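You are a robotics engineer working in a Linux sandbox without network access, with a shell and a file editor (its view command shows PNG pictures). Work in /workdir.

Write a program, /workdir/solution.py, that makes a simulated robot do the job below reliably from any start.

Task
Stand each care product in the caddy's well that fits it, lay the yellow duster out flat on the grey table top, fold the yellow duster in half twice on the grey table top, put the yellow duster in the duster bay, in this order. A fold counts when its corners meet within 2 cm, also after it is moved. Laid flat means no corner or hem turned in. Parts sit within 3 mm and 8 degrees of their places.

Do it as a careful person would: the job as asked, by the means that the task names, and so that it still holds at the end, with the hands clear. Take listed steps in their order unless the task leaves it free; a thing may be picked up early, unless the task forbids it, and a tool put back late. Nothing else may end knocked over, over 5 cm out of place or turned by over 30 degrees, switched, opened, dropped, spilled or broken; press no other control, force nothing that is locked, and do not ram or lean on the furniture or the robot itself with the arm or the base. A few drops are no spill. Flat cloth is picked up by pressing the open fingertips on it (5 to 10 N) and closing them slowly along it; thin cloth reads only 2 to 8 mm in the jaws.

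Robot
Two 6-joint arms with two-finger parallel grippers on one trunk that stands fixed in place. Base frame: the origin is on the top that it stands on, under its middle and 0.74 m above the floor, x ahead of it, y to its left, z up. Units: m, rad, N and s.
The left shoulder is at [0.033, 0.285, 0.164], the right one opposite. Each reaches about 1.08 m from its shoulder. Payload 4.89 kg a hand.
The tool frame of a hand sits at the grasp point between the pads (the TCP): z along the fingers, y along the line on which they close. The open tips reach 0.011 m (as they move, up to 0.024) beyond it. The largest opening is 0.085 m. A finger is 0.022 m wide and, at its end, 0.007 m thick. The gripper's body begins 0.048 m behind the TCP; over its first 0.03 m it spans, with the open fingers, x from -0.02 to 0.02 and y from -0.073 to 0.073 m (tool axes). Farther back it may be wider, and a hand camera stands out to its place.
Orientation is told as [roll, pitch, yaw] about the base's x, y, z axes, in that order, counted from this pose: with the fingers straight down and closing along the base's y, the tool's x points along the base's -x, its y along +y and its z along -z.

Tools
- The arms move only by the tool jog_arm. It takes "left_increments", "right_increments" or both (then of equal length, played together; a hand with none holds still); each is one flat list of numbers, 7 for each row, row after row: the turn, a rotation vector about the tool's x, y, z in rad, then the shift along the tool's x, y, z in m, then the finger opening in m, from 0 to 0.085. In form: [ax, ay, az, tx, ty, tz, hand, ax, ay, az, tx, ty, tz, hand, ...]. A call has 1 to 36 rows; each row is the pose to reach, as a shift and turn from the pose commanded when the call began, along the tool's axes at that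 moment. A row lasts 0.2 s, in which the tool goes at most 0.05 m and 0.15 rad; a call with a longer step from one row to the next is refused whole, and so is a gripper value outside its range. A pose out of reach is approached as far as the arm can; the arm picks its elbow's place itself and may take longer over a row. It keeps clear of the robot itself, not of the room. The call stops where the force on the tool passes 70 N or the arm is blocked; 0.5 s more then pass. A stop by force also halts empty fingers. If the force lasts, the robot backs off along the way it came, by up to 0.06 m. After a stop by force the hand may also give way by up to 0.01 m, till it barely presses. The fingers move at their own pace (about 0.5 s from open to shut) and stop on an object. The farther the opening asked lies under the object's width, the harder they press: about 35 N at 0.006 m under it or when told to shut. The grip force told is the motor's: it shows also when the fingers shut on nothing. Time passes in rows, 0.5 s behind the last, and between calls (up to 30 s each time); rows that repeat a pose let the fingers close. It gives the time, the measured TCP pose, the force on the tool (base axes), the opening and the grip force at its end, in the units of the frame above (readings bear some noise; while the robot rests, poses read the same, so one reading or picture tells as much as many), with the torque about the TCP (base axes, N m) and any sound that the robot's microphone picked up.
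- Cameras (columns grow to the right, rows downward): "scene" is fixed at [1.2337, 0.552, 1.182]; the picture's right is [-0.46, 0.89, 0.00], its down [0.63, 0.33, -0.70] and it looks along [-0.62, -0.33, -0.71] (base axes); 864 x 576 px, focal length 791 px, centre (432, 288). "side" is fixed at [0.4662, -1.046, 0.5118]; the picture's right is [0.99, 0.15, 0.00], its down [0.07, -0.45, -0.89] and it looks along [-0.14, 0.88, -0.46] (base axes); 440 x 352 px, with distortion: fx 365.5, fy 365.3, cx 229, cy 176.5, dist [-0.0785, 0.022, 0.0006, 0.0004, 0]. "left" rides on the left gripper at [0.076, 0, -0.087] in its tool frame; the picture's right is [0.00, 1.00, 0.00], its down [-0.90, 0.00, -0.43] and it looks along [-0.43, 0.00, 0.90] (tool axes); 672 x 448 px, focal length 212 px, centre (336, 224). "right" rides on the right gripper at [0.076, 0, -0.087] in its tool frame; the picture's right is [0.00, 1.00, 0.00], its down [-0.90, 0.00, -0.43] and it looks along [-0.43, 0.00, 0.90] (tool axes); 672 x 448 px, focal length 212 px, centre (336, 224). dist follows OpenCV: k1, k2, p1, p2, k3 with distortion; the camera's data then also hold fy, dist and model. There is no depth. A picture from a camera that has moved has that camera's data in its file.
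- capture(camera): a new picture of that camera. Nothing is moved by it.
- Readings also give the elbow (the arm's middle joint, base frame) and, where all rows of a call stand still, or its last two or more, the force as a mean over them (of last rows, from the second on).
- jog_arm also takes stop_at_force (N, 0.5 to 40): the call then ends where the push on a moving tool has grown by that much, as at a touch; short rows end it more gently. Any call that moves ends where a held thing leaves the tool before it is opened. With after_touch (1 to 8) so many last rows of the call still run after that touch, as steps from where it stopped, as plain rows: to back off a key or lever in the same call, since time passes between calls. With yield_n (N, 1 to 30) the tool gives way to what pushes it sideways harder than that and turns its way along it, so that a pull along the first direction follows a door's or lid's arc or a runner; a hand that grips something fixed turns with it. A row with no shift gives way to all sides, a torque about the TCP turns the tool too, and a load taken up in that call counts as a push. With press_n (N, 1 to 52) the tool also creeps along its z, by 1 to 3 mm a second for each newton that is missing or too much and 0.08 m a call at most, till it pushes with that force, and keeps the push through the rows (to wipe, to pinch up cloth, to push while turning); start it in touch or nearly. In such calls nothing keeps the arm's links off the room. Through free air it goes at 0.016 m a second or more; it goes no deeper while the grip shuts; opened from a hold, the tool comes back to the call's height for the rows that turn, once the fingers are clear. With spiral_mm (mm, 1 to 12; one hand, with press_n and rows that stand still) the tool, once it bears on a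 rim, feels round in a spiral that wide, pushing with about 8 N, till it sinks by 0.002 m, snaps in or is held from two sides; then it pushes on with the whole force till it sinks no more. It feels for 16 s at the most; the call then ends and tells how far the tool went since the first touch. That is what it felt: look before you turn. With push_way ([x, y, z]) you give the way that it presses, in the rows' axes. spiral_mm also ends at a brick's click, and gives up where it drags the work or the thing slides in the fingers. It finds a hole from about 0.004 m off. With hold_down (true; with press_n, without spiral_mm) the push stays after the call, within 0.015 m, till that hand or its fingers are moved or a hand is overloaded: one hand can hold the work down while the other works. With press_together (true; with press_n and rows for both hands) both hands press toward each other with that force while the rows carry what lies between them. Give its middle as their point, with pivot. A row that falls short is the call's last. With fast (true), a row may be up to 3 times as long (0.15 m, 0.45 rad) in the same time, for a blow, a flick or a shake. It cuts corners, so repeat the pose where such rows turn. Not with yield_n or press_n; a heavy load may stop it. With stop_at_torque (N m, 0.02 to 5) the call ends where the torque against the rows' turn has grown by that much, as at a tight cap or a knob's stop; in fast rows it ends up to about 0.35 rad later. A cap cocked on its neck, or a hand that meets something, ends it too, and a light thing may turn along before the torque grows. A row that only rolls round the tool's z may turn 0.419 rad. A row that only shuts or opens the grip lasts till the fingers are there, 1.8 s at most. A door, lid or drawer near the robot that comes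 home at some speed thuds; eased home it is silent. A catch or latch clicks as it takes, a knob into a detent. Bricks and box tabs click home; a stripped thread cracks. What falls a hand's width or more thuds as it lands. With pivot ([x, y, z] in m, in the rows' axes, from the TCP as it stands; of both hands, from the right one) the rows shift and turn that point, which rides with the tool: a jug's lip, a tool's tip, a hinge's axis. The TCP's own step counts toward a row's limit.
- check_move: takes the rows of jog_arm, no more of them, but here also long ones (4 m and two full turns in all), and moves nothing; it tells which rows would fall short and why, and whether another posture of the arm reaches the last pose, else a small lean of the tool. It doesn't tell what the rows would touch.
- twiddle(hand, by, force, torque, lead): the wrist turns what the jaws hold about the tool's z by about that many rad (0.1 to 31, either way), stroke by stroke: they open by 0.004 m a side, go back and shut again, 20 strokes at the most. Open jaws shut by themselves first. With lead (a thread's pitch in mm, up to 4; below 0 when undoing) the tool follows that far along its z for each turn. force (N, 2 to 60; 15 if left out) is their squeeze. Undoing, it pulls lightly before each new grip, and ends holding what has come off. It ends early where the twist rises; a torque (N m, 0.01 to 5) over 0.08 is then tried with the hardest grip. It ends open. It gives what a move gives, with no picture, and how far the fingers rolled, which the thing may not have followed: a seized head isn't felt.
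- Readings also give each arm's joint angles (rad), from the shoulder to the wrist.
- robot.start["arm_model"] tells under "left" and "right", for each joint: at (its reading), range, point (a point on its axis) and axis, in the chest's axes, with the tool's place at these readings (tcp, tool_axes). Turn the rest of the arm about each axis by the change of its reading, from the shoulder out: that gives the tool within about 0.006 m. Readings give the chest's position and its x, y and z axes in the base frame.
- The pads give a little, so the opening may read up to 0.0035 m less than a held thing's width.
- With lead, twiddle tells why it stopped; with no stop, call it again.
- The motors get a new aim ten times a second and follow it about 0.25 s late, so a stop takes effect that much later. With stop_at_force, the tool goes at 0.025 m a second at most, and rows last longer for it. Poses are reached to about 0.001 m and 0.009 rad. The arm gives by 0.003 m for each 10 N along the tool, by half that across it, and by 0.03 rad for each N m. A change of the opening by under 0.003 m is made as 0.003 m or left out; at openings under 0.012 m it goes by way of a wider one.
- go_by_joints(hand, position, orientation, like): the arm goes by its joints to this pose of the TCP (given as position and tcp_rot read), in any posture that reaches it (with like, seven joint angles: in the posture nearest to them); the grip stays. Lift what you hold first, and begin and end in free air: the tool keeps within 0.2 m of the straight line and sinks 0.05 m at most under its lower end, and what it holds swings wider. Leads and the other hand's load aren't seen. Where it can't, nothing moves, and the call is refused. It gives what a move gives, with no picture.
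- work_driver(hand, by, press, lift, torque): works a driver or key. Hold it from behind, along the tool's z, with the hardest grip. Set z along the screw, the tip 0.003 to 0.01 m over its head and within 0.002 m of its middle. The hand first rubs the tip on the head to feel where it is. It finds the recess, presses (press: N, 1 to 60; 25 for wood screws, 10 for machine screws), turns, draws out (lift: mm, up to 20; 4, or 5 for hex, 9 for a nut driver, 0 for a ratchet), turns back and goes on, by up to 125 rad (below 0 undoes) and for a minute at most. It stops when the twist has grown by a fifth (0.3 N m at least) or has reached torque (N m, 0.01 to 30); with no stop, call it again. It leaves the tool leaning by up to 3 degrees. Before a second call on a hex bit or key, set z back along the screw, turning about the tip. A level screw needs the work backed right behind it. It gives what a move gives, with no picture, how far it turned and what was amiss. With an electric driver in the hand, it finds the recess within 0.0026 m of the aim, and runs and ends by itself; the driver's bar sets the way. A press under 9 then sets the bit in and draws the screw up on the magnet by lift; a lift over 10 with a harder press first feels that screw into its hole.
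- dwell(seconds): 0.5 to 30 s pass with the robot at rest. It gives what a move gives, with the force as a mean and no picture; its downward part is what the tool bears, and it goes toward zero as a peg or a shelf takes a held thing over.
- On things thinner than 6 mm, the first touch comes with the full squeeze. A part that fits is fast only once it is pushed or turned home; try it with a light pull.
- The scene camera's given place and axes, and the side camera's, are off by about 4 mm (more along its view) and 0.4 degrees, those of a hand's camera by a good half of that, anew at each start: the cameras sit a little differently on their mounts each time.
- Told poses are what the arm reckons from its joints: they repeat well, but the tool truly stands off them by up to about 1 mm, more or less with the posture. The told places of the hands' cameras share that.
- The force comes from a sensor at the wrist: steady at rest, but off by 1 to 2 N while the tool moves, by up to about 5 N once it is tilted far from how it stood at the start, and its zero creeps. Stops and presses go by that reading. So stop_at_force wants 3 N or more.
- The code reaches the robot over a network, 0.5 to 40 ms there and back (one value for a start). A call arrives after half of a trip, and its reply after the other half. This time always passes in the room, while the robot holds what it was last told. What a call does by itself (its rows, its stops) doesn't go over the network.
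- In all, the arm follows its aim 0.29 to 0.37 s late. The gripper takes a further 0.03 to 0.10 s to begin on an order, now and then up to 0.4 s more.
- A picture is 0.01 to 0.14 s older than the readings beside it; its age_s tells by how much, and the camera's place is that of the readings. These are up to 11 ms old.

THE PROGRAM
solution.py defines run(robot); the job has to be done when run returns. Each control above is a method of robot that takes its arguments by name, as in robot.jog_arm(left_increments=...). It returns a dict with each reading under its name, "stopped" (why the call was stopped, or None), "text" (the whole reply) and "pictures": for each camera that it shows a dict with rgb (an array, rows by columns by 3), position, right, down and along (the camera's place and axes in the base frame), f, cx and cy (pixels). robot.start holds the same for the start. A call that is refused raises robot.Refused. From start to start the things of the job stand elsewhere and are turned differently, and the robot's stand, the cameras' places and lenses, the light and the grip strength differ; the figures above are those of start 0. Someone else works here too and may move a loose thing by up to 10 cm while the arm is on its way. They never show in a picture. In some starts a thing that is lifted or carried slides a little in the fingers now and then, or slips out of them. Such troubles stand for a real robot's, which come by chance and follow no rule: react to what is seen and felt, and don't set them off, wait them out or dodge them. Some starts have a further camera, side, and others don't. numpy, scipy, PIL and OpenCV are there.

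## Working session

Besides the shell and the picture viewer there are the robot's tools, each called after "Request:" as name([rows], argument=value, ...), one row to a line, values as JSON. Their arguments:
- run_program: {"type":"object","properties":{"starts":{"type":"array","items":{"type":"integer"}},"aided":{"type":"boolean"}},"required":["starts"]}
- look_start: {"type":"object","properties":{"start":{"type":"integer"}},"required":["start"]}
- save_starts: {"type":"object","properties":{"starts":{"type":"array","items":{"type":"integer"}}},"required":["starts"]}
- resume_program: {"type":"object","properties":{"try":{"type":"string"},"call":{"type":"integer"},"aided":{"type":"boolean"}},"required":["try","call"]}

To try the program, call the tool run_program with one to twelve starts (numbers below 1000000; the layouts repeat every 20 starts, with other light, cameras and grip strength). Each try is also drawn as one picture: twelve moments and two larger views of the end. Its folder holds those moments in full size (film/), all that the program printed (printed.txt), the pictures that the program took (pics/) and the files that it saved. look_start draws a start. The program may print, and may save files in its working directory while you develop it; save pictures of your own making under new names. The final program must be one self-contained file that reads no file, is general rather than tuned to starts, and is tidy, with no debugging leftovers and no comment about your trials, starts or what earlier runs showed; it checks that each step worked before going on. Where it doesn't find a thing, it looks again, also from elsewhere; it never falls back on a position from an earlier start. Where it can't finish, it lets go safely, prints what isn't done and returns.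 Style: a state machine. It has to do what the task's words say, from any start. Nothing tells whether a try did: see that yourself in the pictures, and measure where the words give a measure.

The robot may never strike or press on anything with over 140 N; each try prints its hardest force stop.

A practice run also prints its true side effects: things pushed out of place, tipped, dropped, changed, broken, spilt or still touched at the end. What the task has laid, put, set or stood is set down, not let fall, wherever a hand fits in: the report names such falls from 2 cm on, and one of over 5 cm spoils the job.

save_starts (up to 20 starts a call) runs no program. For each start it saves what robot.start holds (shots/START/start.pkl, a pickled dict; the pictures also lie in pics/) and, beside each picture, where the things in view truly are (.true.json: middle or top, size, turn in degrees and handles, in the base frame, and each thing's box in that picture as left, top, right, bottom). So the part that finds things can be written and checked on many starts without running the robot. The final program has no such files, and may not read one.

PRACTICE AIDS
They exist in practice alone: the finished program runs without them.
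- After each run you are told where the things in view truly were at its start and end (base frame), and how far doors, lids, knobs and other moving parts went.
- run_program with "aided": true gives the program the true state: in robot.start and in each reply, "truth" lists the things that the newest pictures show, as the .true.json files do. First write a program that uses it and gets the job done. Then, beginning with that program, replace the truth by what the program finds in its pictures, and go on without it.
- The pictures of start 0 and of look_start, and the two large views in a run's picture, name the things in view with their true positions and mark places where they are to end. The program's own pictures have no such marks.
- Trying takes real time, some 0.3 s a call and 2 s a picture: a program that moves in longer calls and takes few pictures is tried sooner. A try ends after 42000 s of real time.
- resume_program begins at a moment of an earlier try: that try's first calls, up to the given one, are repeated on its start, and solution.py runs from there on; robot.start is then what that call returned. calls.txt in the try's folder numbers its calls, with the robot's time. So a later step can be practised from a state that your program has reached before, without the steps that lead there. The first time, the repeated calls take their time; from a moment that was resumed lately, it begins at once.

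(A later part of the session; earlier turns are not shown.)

View /workdir/v/dusters.png

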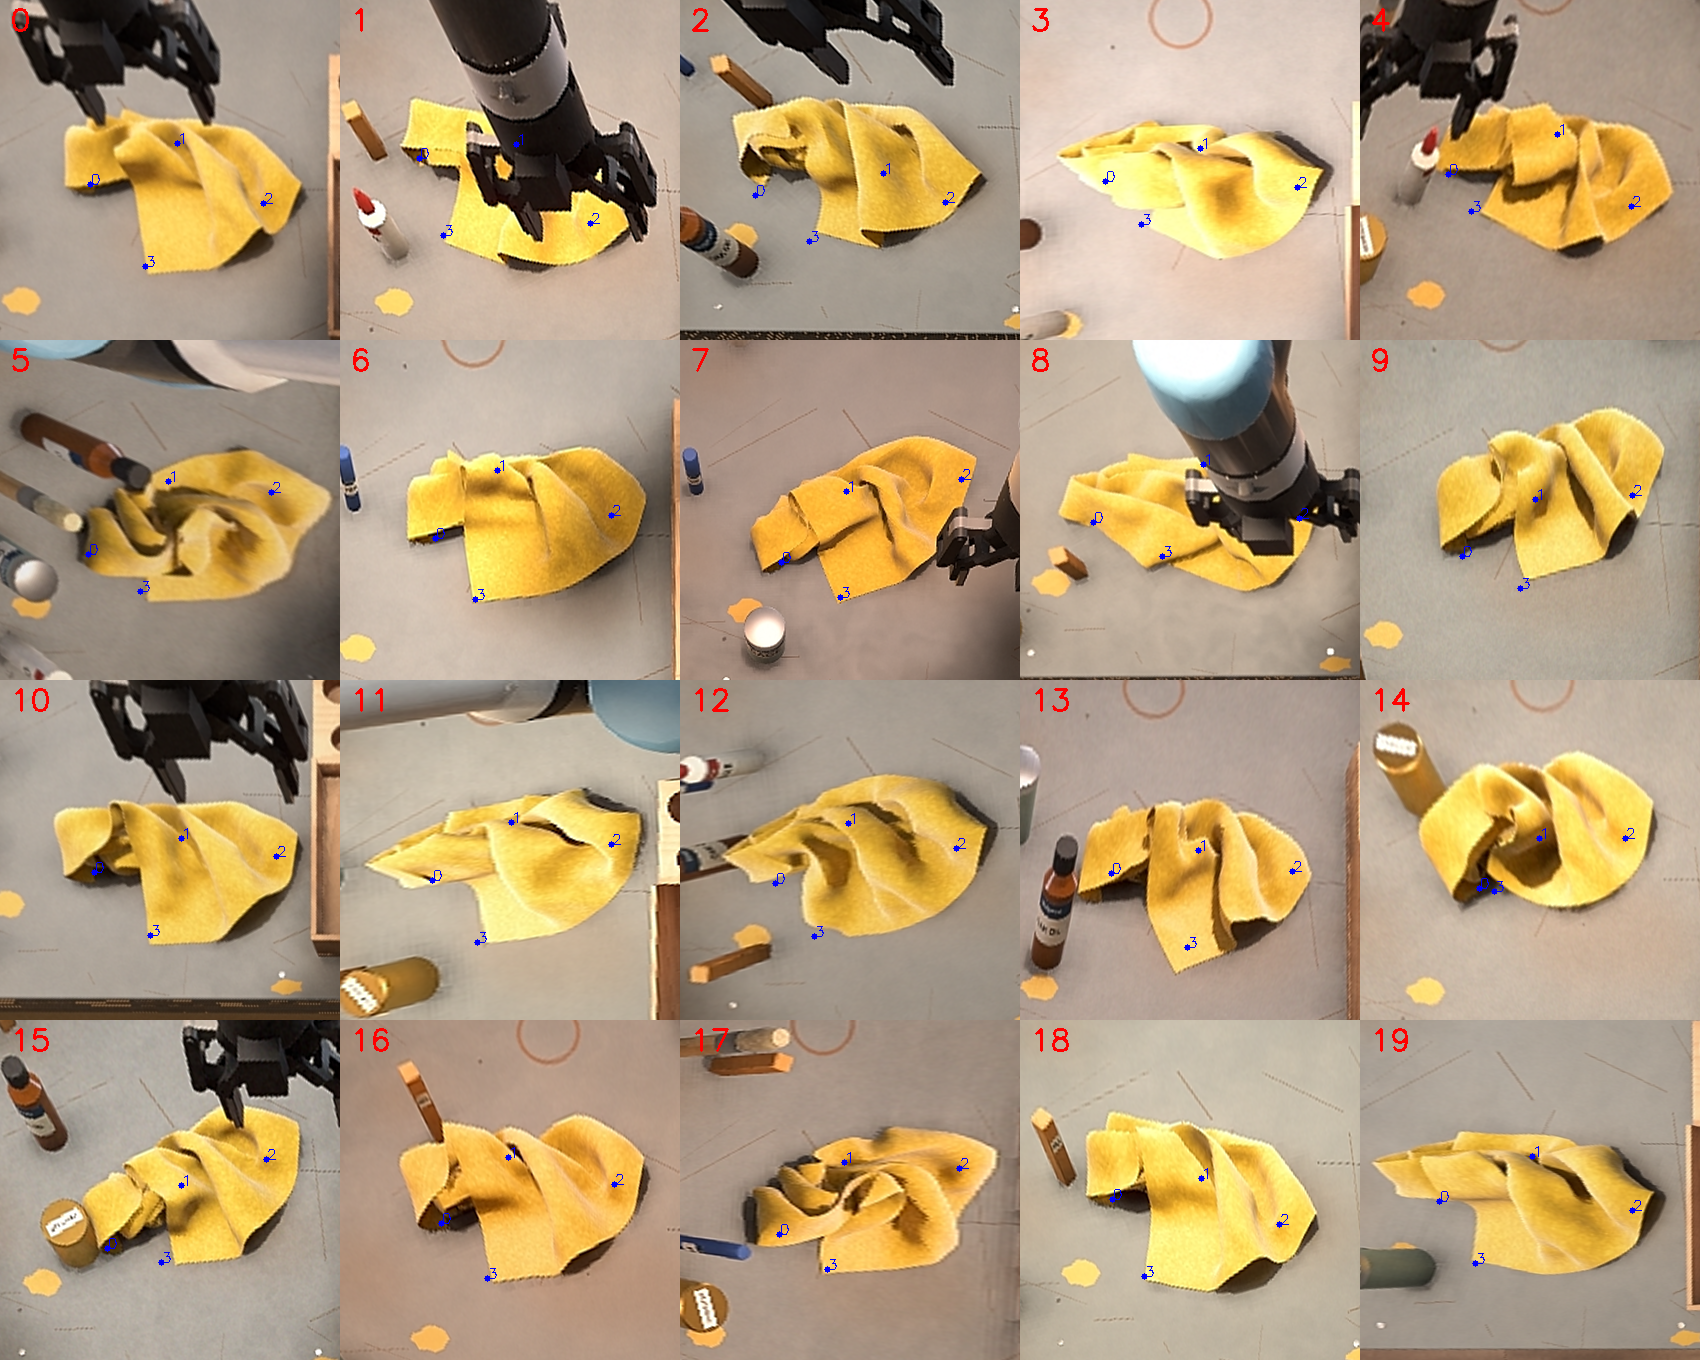

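```bash
mkdir -p /workdir/src /workdir/exp; cd /workdir; cat > exp/base0.py <<'EOF'
import math, time, pickle, os, json
import numpy as np, cv2
from scipy.spatial.transform import Rotation as Rot

R_DOWN = np.diag([-1.0, 1.0, -1.0])
def rpy2R(rpy): return Rot.from_euler('xyz', rpy).as_matrix() @ R_DOWN
def R2rpy(R): return Rot.from_matrix(R @ R_DOWN).as_euler('xyz')
def ori(yaw=0.0, pitch=0.0, roll=0.0): return rpy2R([roll, pitch, yaw])

class Bot:
    def __init__(s, robot):
        s.r = robot; s.last = dict(robot.start); s.n = 0
        s.grip = {h: min(0.085, s.last[h + '_width']) for h in ('left', 'right')}
        s.t0 = time.time(); s.log = []
    def pose(s, h): return np.array(s.last[h + '_position']), rpy2R(s.last[h + '_tcp_rot'])
    def note(s, r):
        s.last.update({k: v for k, v in r.items()}); return r
    def rows(s, h, pts, grips):
        p0, R0 = s.pose(h); out = []
        for (p, R), g in zip(pts, grips):
            out += list(Rot.from_matrix(R0.T @ R).as_rotvec()) + list(R0.T @ (np.array(p) - p0)) + [g]
        return [float(x) for x in out]
    def go(s, step=0.045, turn=0.14, nmin=1, kw={}, **T):
        # T: hand -> (p,R,g) or list of these
        T = {h: (v if isinstance(v, list) else [v]) for h, v in T.items()}
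        cur = {h: s.pose(h) for h in T}; P = {h: [] for h in T}; G = {h: [] for h in T}
        for k in range(len(next(iter(T.values())))):
            n = nmin; tg = {}
            for h in T:
                p, R, g = T[h][k]
                p = cur[h][0] if p is None else np.array(p, float); R = cur[h][1] if R is None else R
                rv = Rot.from_matrix(cur[h][1].T @ R).as_rotvec()
                n = max(n, math.ceil(np.linalg.norm(p - cur[h][0]) / step), math.ceil(np.linalg.norm(rv) / turn))
                if g is not None: s.grip[h] = g
                tg[h] = (p, R, rv)
            for h in T:
                p, R, rv = tg[h]
                for i in range(1, n + 1):
                    P[h].append((cur[h][0] + (p - cur[h][0]) * i / n, cur[h][1] @ Rot.from_rotvec(rv * i / n).as_matrix())); G[h].append(s.grip[h])
                cur[h] = (p, R)
        N = len(next(iter(P.values())))
        for a in range(0, N, 36):
            t = time.time()
            r = s.note(s.r.jog_arm(**{h + '_increments': s.rows(h, P[h][a:a + 36], G[h][a:a + 36]) for h in T}, **kw))
            print('jog n=%d t=%.1f real=%.1f' % (min(36, N - a), r['time'], time.time() - t), r['stopped'], *[(h, r[h + '_position'], r[h + '_wrist_force'], r[h + '_width'], r[h+'_gripper_force']) for h in T], list(r.get('pictures', {})))
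            if r['stopped']: break
        return r
    def cap(s, c, tag=''):
        t = time.time()
        r = s.note(s.r.capture(camera=c)); p = dict(r['pictures'][c]); s.n += 1
        p['truth'] = r.get('truth'); p['tag'] = tag; p['cam'] = c
        p['state'] = {k: v for k, v in s.last.items() if k.startswith(('left', 'right', 'time'))}
        pickle.dump(p, open('cap_%03d_%s.pkl' % (s.n, c), 'wb'))
        print('cap', s.n, c, tag, 'real=%.1f' % (time.time() - t))
        return p
    def truth(s):
        t = s.last.get('truth') or []
        if isinstance(t, dict): t = t.get('things', t)
        return {x['name']: x for x in t}
EOF
cat > exp/e1.py <<'EOF'
def run(robot):
    print(os.getcwd(), type(robot.start.get('truth')))
    b = Bot(robot)
    print(b.truth().keys())
    b.go(left=([0.40,0.38,0.30], ori(), 0.085), right=([0.40,-0.25,0.35], ori(), 0.085))
    print(b.last['text'])
    b.cap('left'); b.cap('right')
    print(b.last['text'])
    b.go(left=([0.36,0.38,0.12], ori(), 0.085), right=([0.40,0.06,0.20], ori(), 0.085))
    b.cap('left'); b.cap('right')
    b.go(left=([0.33,0.38,0.07], ori(), 0.085), right=([0.34,-0.25,0.14], ori(), 0.085))
    b.cap('left'); b.cap('right'); b.cap('scene')
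    for p in ([0.25,0.38,0.07],[0.2,0.42,0.07],[0.15,0.3,0.05],[0.06,0.24,0.05]):
        r = robot.check_move(left_increments=b.rows('left', [(p, ori())], [0.085]))
        print(p, {k:v for k,v in r.items() if k!='pictures'})
    for p in ([0.25,0.46,0.07],[0.25,0.51,0.07],[0.134,-0.262,0.05],[0.06,-0.24,0.05],[0.146,-0.545,0.05]):
        r = robot.check_move(right_increments=b.rows('right', [(p, ori())], [0.085]))
        print(p, r['text'])
    b.go(left=([0.33,0.38,0.2], ori(), 0.0), right=([0.42,-0.25,0.14], ori(1.0), 0.04))
    b.cap('left'); b.cap('right')
    r = robot.dwell(seconds=2); print(r['text'])
EOF
cat exp/base0.py exp/e1.py > solution.py
```

```text
(no output)
```

Request:
run_program(starts=[0], aided=true)

```text
start 0: the program ran to its end; ended at 12 s after 23 calls; force stops 0; side effects: none; picture: runs/002_start0/film.png
truly, at the start (base frame, m): oak oil bottle middle [0.355, -0.363, 0.053], turned -158.0 degrees; touch-up paint pot middle [0.231, -0.355, 0.03], turned -159.0 degrees; wax brush middle [0.225, -0.197, 0.053], turned 57.0 degrees; scratch pen middle [0.351, -0.144, 0.038], turned 113.0 degrees; beeswax tin middle [0.482, -0.249, 0.022], turned -26.0 degrees; glue bottle middle [0.417, -0.144, 0.044], turned -76.0 degrees; wax filler stick middle [0.134, -0.262, 0.03], turned 102.0 degrees; yellow duster middle [0.344, 0.078, 0.017], its own corners [[0.361, -0.015, 0.001], [0.313, 0.087, 0.001], [0.383, 0.188, 0.001], [0.458, 0.049, 0.001]], 32% lying open; grey table top top [0.25, 0.05, 0.0], turned 90.0 degrees; duster bay top [0.442, 0.38, 0.006], turned 90.0 degrees; oak caddy middle [0.385, 0.38, 0.017], turned 90.0 degrees
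truly, at the end (base frame, m): oak oil bottle middle [0.355, -0.363, 0.053], turned -158.0 degrees; touch-up paint pot middle [0.231, -0.355, 0.03], turned -159.0 degrees; wax brush middle [0.225, -0.197, 0.053], turned 57.0 degrees; scratch pen middle [0.351, -0.144, 0.038], turned 113.0 degrees; beeswax tin middle [0.482, -0.249, 0.022], turned -26.0 degrees; glue bottle middle [0.417, -0.144, 0.044], turned -76.0 degrees; wax filler stick middle [0.134, -0.262, 0.03], turned 102.0 degrees; yellow duster middle [0.344, 0.078, 0.017], its own corners [[0.361, -0.015, 0.001], [0.313, 0.087, 0.001], [0.383, 0.188, 0.001], [0.458, 0.049, 0.001]], 32% lying open; grey table top top [0.25, 0.05, 0.0], turned 90.0 degrees; duster bay top [0.442, 0.38, 0.006], turned 90.0 degrees; oak caddy middle [0.385, 0.38, 0.017], turned 90.0 degrees
 0.188, 0.001], [0.458, 0.049, 0.001]], 'lies_open': 0.32}, {'name': 'grey table top', 'top': [0.25, 0.05, 0.0], 'size': [1.18, 0.68], 'yaw': 90.0}, {'name': 'duster bay', 'top': [0.442, 0.38, 0.006], 'size': [0.208, 0.204], 'yaw': 90.0}, {'name': 'oak caddy', 'centre': [0.385, 0.38, 0.017], 'size': [0.22, 0.33, 0.034], 'yaw': 90.0, 'tilt': 0, 'foot_top_z': [0.0, 0.034]}]}
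[0.25, 0.46, 0.07] right hand would fall short: row 1 (row 1: the arm would meet the other arm; short by 0.211 m and 0.0 rad; no clear posture reaches the last pose from here)
[0.25, 0.51, 0.07] right hand would fall short: row 1 (row 1: the arm would meet the other arm; short by 0.251 m and 0.0 rad; no clear posture reaches the last pose from here)
[0.134, -0.262, 0.05] right hand would fall short: row 1 (row 1: the arm would meet the robot's body; short by 0.088 m and 0.0 rad; no clear posture reaches the last pose from here; it does with the tool turned by [-0.524, 0.0, 0.0] rad about the base axes)
[0.06, -0.24, 0.05] right hand would fall short: row 1 (row 1: the arm would meet the robot's body; short by 0.142 m and 0.0 rad; no clear posture reaches the last pose from here; it does with the tool turned by [-0.262, 0.0, 0.0] rad about the base axes)
[0.146, -0.545, 0.05] right hand would fall short: row 1 (row 1: the arm would meet the robot's body; short by 0.222 m and 0.0 rad; no clear posture reaches the last pose from here; it does with the tool turned by [0.0, 0.524, 0.0] rad about the base axes)
jog n=8 t=9.4 real=9.0 None ('left', [0.33, 0.3799, 0.2002], [-0.3, 0.1, -0.1], 0.0, 27.3) ('right', [0.4209, -0.2499, 0.1395], [-0.2, 0.3, -0.6], 0.0399, 0.1) []
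cap 8 left  real=1.6
cap 9 right  real=1.5
time: 12.0
left_position: [0.3301, 0.3799, 0.2]
left_tcp_rot: [-0.002, 0.005, 0.0]
left_wrist_force: [-0.3, 0.2, -0.1]
left_mean force: [-0.25, 0.18, 0.01]
left_wrist_torque: [-0.04, -0.05, 0.01]
left_width: 0.0
left_gripper_force: 27.1
left_joint angles: [-0.365, -0.62, 0.0, 2.363, 1.738, 1.571, -0.365]
left_elbow: [-0.1679, 0.325, 0.5101]
right_position: [0.4208, -0.2499, 0.1396]
right_tcp_rot: [0.004, 0.007, 1.0]
right_wrist_force: [-0.4, 0.4, -0.6]
right_mean force: [-0.52, 0.28, -0.57]
right_wrist_torque: [-0.08, -0.05, 0.02]
right_width: 0.0399
right_gripper_force: 0.0
right_joint angles: [0.101, -0.136, 0.0, 2.251, 2.107, 1.574, -0.899]
right_elbow: [0.0021, -0.4188, 0.585]
chest position: [0.0001, -0.0001, 0.164]
chest axes: [[1.0, 0.0, 0.0], [0.0, 1.0, 0.0], [0.0, 0.0, 1.0]]
```

```bash
cd /workdir; ls -R runs | head -60; cut -c1-330 runs/002_start0/printed.txt | head -90; cat runs/002_start0/calls.txt | cut -c1-200
```

```text
runs:
002_start0

runs/002_start0:
calls.txt
cap_001_left.pkl
cap_002_right.pkl
cap_003_left.pkl
cap_004_right.pkl
cap_005_left.pkl
cap_006_right.pkl
cap_007_scene.pkl
cap_008_left.pkl
cap_009_right.pkl
film
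film.png
pics
printed.txt
solution.py

runs/002_start0/film:
00_0s.png
01_0s.png
02_7s.png
03_7s.png
04_7s.png
05_7s.png
06_7s.png
07_12s.png
08_12s.png
09_12s.png
10_12s.png
11_12s.png

runs/002_start0/pics:
000_left.json
000_left.png
000_right.json
000_right.png
000_scene.json
000_scene.png
000_side.json
000_side.png
002_left.json
002_left.png
003_right.json
003_right.png
005_left.json
005_left.png
006_right.json
006_right.png
009_left.json
009_left.png
010_right.json
010_right.png
011_scene.json
011_scene.png
022_left.json
022_left.png
023_right.json
/workdir/runs/002_start0 <class 'list'>
dict_keys(['oak oil bottle', 'touch-up paint pot', 'wax brush', 'scratch pen', 'beeswax tin', 'glue bottle', 'wax filler stick', 'yellow duster', 'grey table top', 'duster bay', 'oak caddy'])
jog n=6 t=1.9 real=8.0 None ('left', [0.3998, 0.3797, 0.2999], [0.3, 0.0, 0.1], 0.0853, 0.1) ('right', [0.3997, -0.2503, 0.3495], [-0.2, 0.2, -0.6], 0.0853, 0.0) []
time: 1.9
left_position: [0.3998, 0.3797, 0.2999]
left_tcp_rot: [-0.003, 0.0, 0.0]
left_wrist_force: [0.3, 0.0, 0.1]
left_wrist_torque: [0.0, 0.05, 0.02]
left_width: 0.0853
left_gripper_force: 0.1
left_joint angles: [-0.286, -0.429, 0.0, 2.021, 1.592, 1.567, -0.288]
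left_elbow: [-0.1079, 0.3631, 0.5501]
right_position: [0.3997, -0.2503, 0.3495]
right_tcp_rot: [0.002, -0.002, 0.0]
right_wrist_force: [-0.2, 0.2, -0.6]
right_wrist_torque: [-0.05, -0.03, 0.0]
right_width: 0.0853
right_gripper_force: 0.0
right_joint angles: [0.101, -0.326, 0.0, 1.834, 1.51, 1.569, 0.103]
right_elbow: [-0.0769, -0.4269, 0.5661]
left joints allow a turn about the tool's z of: [2.618, -3.316]
right joints allow a turn about the tool's z of: [2.967, -3.142]
chest position: [0.0001, -0.0001, 0.164]
chest axes: [[1.0, 0.0, 0.0], [0.0, 1.0, 0.0], [0.0, 0.0, 1.0]]
cap 1 left  real=1.4
cap 2 right  real=1.9
taken
jog n=8 t=4.3 real=9.2 None ('left', [0.3597, 0.3811, 0.1207], [0.0, 0.0, 0.8], 0.0853, 0.0) ('right', [0.3996, 0.0604, 0.1997], [-1.2, 0.0, -0.3], 0.0853, 0.0) []
cap 3 left  real=1.4
cap 4 right  real=1.3
jog n=8 t=6.7 real=10.0 None ('left', [0.3309, 0.3803, 0.0694], [0.3, -0.1, 0.5], 0.0853, 0.1) ('right', [0.3396, -0.25, 0.1395], [-0.7, 0.7, -0.6], 0.0853, 0.0) []
cap 5 left  real=2.1
cap 6 right  real=1.6
cap 7 scene  real=2.1
[0.25, 0.38, 0.07] {'stopped': None, 'text': "left hand would fall short: row 1 (row 1: the arm would meet the robot's body; short by 0.023 m and 0.0 rad; no clear posture reaches the last pose from here; it does with the tool turned by [0.0, 0.262, 0.0] rad about the base axes)", 'left hand would fall short': "row 1 (row 1: the
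[0.2, 0.42, 0.07] {'stopped': None, 'text': "left hand would fall short: row 1 (row 1: the arm would meet the robot's body; short by 0.071 m and 0.0 rad; no clear posture reaches the last pose from here; it does with the tool turned by [0.0, 0.524, 0.0] rad about the base axes)", 'left hand would fall short': "row 1 (row 1: the 
[0.15, 0.3, 0.05] {'stopped': None, 'text': "left hand would fall short: row 1 (row 1: the arm would meet the robot's body; short by 0.137 m and 0.0 rad; no clear posture reaches the last pose from here; it does with the tool turned by [0.367, 0.367, 0.0] rad about the base axes)", 'left hand would fall short': "row 1 (row 1: th
[0.06, 0.24, 0.05] {'stopped': None, 'text': "left hand would fall short: row 1 (row 1: the arm would meet the robot's body; short by 0.242 m and 0.0 rad; no clear posture reaches the last pose from here; it does with the tool turned by [0.192, 0.192, 0.0] rad about the base axes)", 'left hand would fall short': "row 1 (row 1: t
[0.25, 0.46, 0.07] right hand would fall short: row 1 (row 1: the arm would meet the other arm; short by 0.211 m and 0.0 rad; no clear posture reaches the last pose from here)
[0.25, 0.51, 0.07] right hand would fall short: row 1 (row 1: the arm would meet the other arm; short by 0.251 m and 0.0 rad; no clear posture reaches the last pose from here)
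[0.134, -0.262, 0.05] right hand would fall short: row 1 (row 1: the arm would meet the robot's body; short by 0.088 m and 0.0 rad; no clear posture reaches the last pose from here; it does with the tool turned by [-0.524, 0.0, 0.0] rad about the base axes)
[0.06, -0.24, 0.05] right hand would fall short: row 1 (row 1: the arm would meet the robot's body; short by 0.142 m and 0.0 rad; no clear posture reaches the last pose from here; it does with the tool turned by [-0.262, 0.0, 0.0] rad about the base axes)
[0.146, -0.545, 0.05] right hand would fall short: row 1 (row 1: the arm would meet the robot's body; short by 0.222 m and 0.0 rad; no clear posture reaches the last pose from here; it does with the tool turned by [0.0, 0.524, 0.0] rad about the base axes)
jog n=8 t=9.4 real=9.0 None ('left', [0.33, 0.3799, 0.2002], [-0.3, 0.1, -0.1], 0.0, 27.3) ('right', [0.4209, -0.2499, 0.1395], [-0.2, 0.3, -0.6], 0.0399, 0.1) []
cap 8 left  real=1.6
cap 9 right  real=1.5
time: 12.0
left_position: [0.3301, 0.3799, 0.2]
left_tcp_rot: [-0.002, 0.005, 0.0]
left_wrist_force: [-0.3, 0.2, -0.1]
left_mean force: [-0.25, 0.18, 0.01]
left_wrist_torque: [-0.04, -0.05, 0.01]
left_width: 0.0
left_gripper_force: 27.1
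left_joint angles: [-0.365, -0.62, 0.0, 2.363, 1.738, 1.571, -0.365]
left_elbow: [-0.1679, 0.325, 0.5101]
right_position: [0.4208, -0.2499, 0.1396]
right_tcp_rot: [0.004, 0.007, 1.0]
right_wrist_force: [-0.4, 0.4, -0.6]
right_mean force: [-0.52, 0.28, -0.57]
right_wrist_torque: [-0.08, -0.05, 0.02]
right_width: 0.0399
right_gripper_force: 0.0
right_joint angles: [0.101, -0.136, 0.0, 2.251, 2.107, 1.574, -0.899]
right_elbow: [0.0021, -0.4188, 0.585]
chest position: [0.0001, -0.0001, 0.164]
chest axes: [[1.0, 0.0, 0.0], [0.0, 1.0, 0.0], [0.0, 0.0, 1.0]]
1 1.9 s jog_arm
2 2.0 s capture
3 2.0 s capture
4 4.3 s jog_arm
5 4.4 s capture
6 4.4 s capture
7 6.7 s jog_arm
8 6.7 s capture
9 6.8 s capture
10 6.8 s capture
11 6.9 s check_move
12 6.9 s check_move
13 6.9 s check_move
14 7.0 s check_move
15 7.0 s check_move
16 7.0 s check_move
17 7.0 s check_move
18 7.1 s check_move
19 7.1 s check_move
20 9.4 s jog_arm
21 9.4 s capture
22 9.5 s capture
23 12.0 s dwell
```

```bash
cd /workdir; cat > tools.py <<'EOF'
import pickle, glob, json, cv2, numpy as np, os, sys
def load(run, pat='*'):
    out=[]
    for f in sorted(glob.glob(f'{run}/pics/{pat}.json')):
        if 'true' in f: continue
        c=json.load(open(f))
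        for k in ('position','right','down','along'): c[k]=np.array(c[k])
        c['rgb']=cv2.imread(f[:-5]+'.png')[:,:,::-1].copy(); c['name']=os.path.basename(f)[:-5]
        out.append(c)
    return out
def grid(ims,cols,path,labels=None,scale=1.0,bgr=False):
    ims=[(i if i.ndim==3 else cv2.cvtColor(i.astype('u1'),cv2.COLOR_GRAY2BGR)) for i in ims]
    ims=[np.ascontiguousarray(i if bgr else i[:,:,::-1]).copy() for i in ims]
    if scale!=1: ims=[cv2.resize(i,None,fx=scale,fy=scale,interpolation=cv2.INTER_AREA if scale<1 else cv2.INTER_CUBIC) for i in ims]
    h=max(i.shape[0] for i in ims); w=max(i.shape[1] for i in ims)
    rows=(len(ims)+cols-1)//cols
    G=np.zeros((rows*h,cols*w,3),'u1')
    for k,i in enumerate(ims):
        if labels: cv2.putText(i,str(labels[k]),(4,16),0,.5,(0,0,255),1,cv2.LINE_AA)
        G[k//cols*h:k//cols*h+i.shape[0],k%cols*w:k%cols*w+i.shape[1]]=i
    cv2.imwrite(path,G)
if __name__=='__main__':
    run=sorted(glob.glob('runs/'+sys.argv[1]+'*'))[0]
    sel=sys.argv[2] if len(sys.argv)>2 else '*'
    cs=[c for s in sel.split(',') for c in load(run,s)]
    cs=[c for c in cs if not c['name'].startswith('000') or sel!='*']
    cs.sort(key=lambda c:c['name'])
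    sc=float(sys.argv[3]) if len(sys.argv)>3 else 1; cols=int(sys.argv[4]) if len(sys.argv)>4 else 3
    ims=[c['rgb'] if c['rgb'].shape[1]==672 else cv2.resize(c['rgb'],(672,448),interpolation=cv2.INTER_AREA) for c in cs]
    grid(ims,cols,'v/g.png',[c['name'] for c in cs],sc)
EOF
python3 tools.py 002 '002*,003*,005*,006*,009*,010*,022*,023*' 1 2
```

```text
(no output)
```

View /workdir/v/g.png

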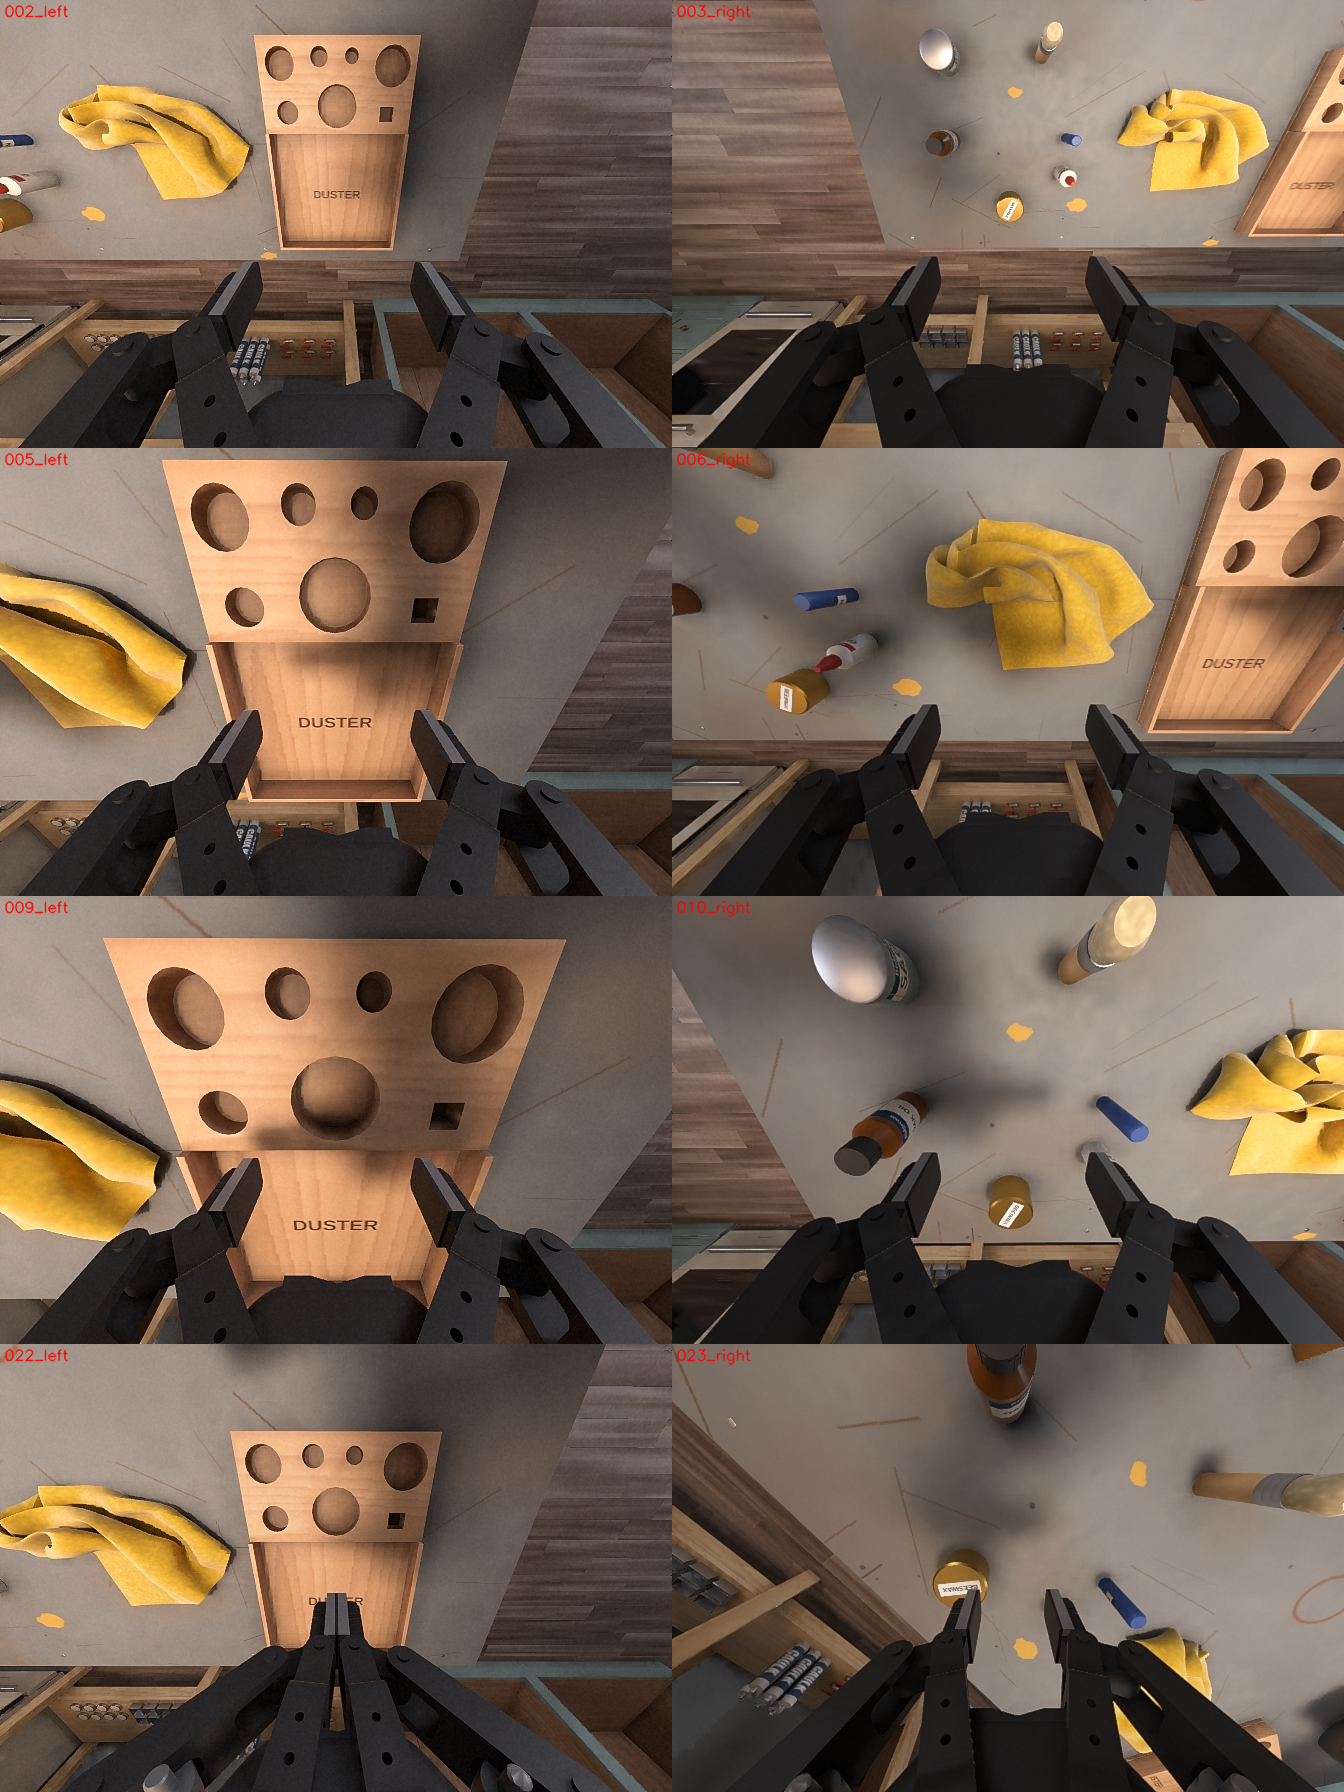

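```bash
cd /workdir; cat >> tools.py <<'EOF'
def proj(c,P):
    Q=np.asarray(P,float)-c['position']; z=Q@c['along']
    return np.stack([c['cx']+c['f']*(Q@c['right'])/z-.5,c['cy']+c['f']*(Q@c['down'])/z-.5],-1)
def rect(c,x0,x1,y0,y1,z,res):
    X,Y=np.meshgrid(np.arange(x0,x1,res),np.arange(y0,y1,res),indexing='ij')
    uv=proj(c,np.stack([X,Y,0*X+z],-1)).astype('f4')
    return cv2.remap(c['rgb'],uv[...,0],uv[...,1],cv2.INTER_CUBIC)
EOF
python3 -c "
from tools import *
cs=load('runs/002_start0','009*')+load('runs/002_start0','005*')
ims=[rect(c,.20,.36,.255,.505,.034,.00025) for c in cs]
for im in ims:
    for x in range(0,640,40): im[x,:10]=255
    for y in range(20,1000,40): im[:10,y]=255
grid(ims,1,'v/g.png')
c=load('runs/002_start0','010*')[0];c2=load('runs/002_start0','006*')[0]
grid([c['rgb'][:340,100:560],c2['rgb'][:340,0:460]],2,'v/g2.png',scale=2)
"
```

```text
(no output)
```

View /workdir/v/g.png

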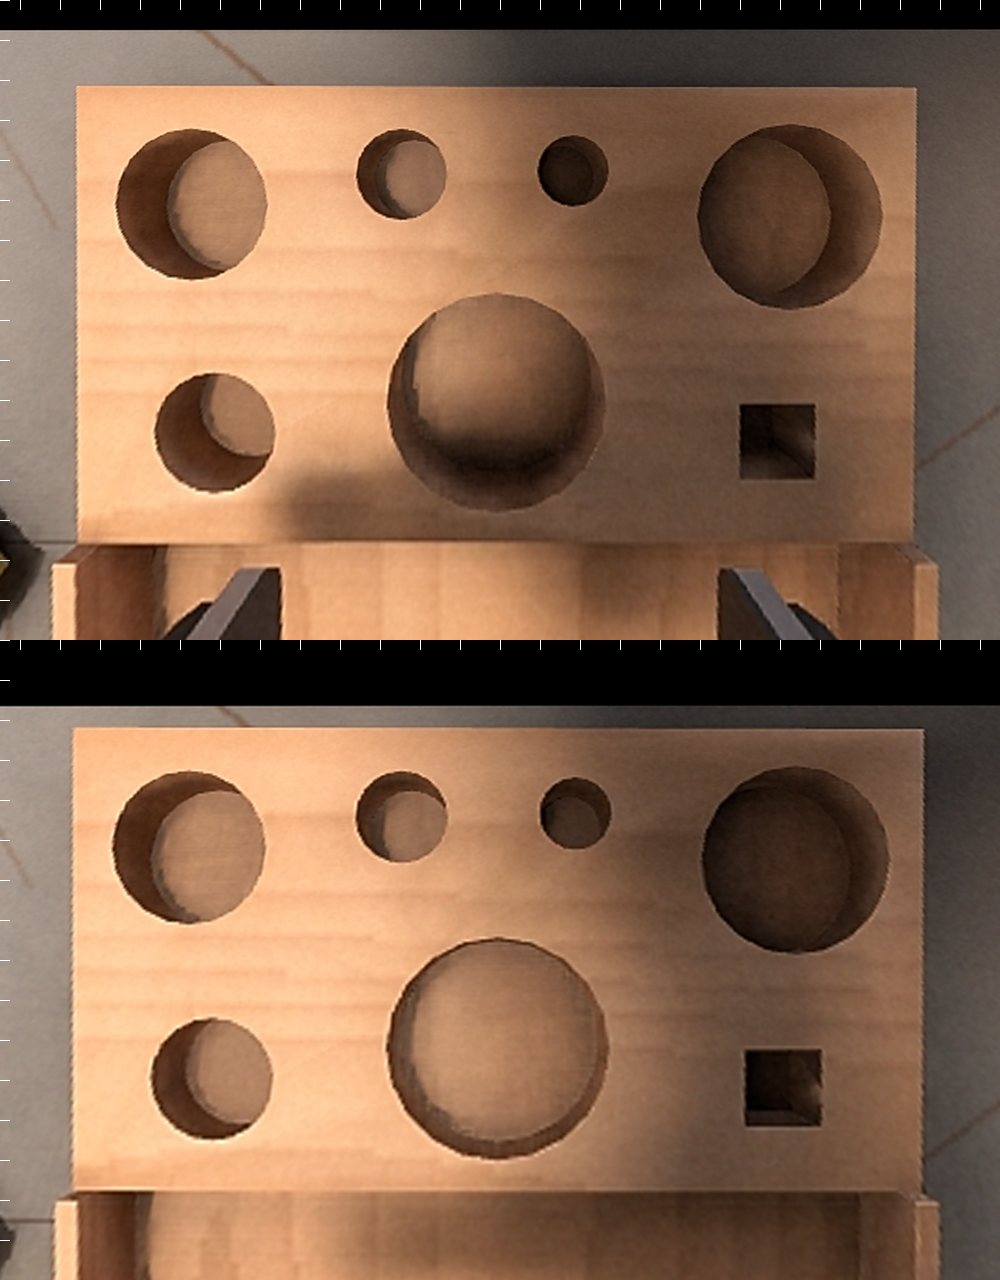

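View /workdir/v/g2.png

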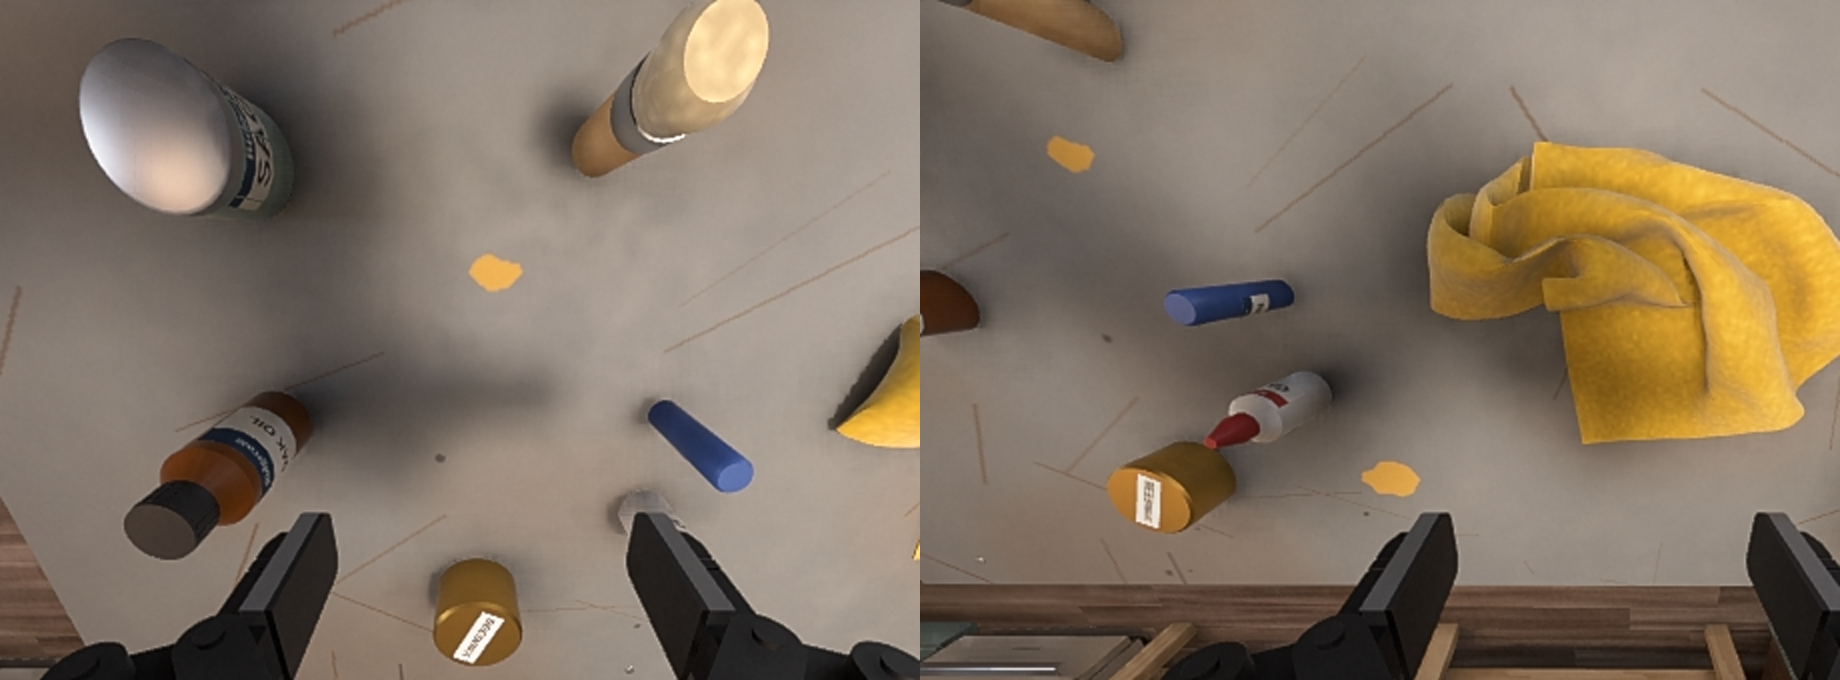

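```bash
cd /workdir; cat > exp/e2.py <<'EOF'
def pinch(b, h, xy, yaw, w=0.04, f=7):
    b.go(**{h: [([xy[0], xy[1], 0.10], ori(yaw), w), ([xy[0], xy[1], 0.032], ori(yaw), w)]})
    b.cap(h, 'pre')
    b.go(kw=dict(stop_at_force=4), **{h: ([xy[0], xy[1], 0.010], ori(yaw), w)})
    rows = []
    for g in [w, w] + list(np.linspace(w, 0, 9)[1:]) + [0, 0]: rows += [0, 0, 0, 0, 0, 0, float(g)]
    t = time.time()
    r = b.note(b.r.jog_arm(**{h + '_increments': rows}, press_n=f)); b.grip[h] = 0
    print(r['text'], time.time() - t)
    b.cap(h, 'pinched')

def run(robot):
    b = Bot(robot)
    d = b.truth()['yellow duster']; print(d)
    c = np.array(d['own_corners'][3][:2]); m = np.array(d['centre'][:2])
    u = (m - c) / np.linalg.norm(m - c)
    ang = math.atan2(u[1], u[0])
    yaw = (ang - math.pi / 2 + math.pi / 2) % math.pi - math.pi / 2
    b.go(right=([0.45, m[1] - 0.35, 0.3], ori(), 0.085), left=([c[0], c[1], 0.25], ori(yaw), 0.04))
    pinch(b, 'left', c + u * 0.025, yaw)
    b.go(left=([c[0], c[1], 0.1], None, 0))
    b.cap('left', 'lift')
    b.go(left=([0.40, m[1], 0.55], ori(), 0), right=([0.45, m[1] - 0.3, 0.25], ori(0, 0, 0.0), 0.085))
    b.cap('left', 'hang'); b.cap('scene', 'hang'); print(b.truth().get('yellow duster'))
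    b.go(right=([0.42, m[1] - 0.22, 0.27], ori(math.pi / 2, -1.1), 0.085))
    b.cap('right', 'hang'); print(b.truth().get('yellow duster'))
    b.go(right=([0.45, m[1] - 0.35, 0.3], ori(), 0.085))
    b.go(step=0.025, left=[([0.55, m[1], 0.45], ori(), 0), ([0.5, m[1], 0.3], ori(), 0), ([0.15, m[1], 0.04], ori(), 0)])
    b.go(left=(None, None, 0.05))
    b.go(left=([0.38, m[1], 0.3], ori(), 0.085))
    b.cap('left', 'laid'); b.cap('scene', 'laid'); print(b.truth().get('yellow duster'))
EOF
cat exp/base0.py exp/e2.py > solution.py
```

```text
(no output)
```

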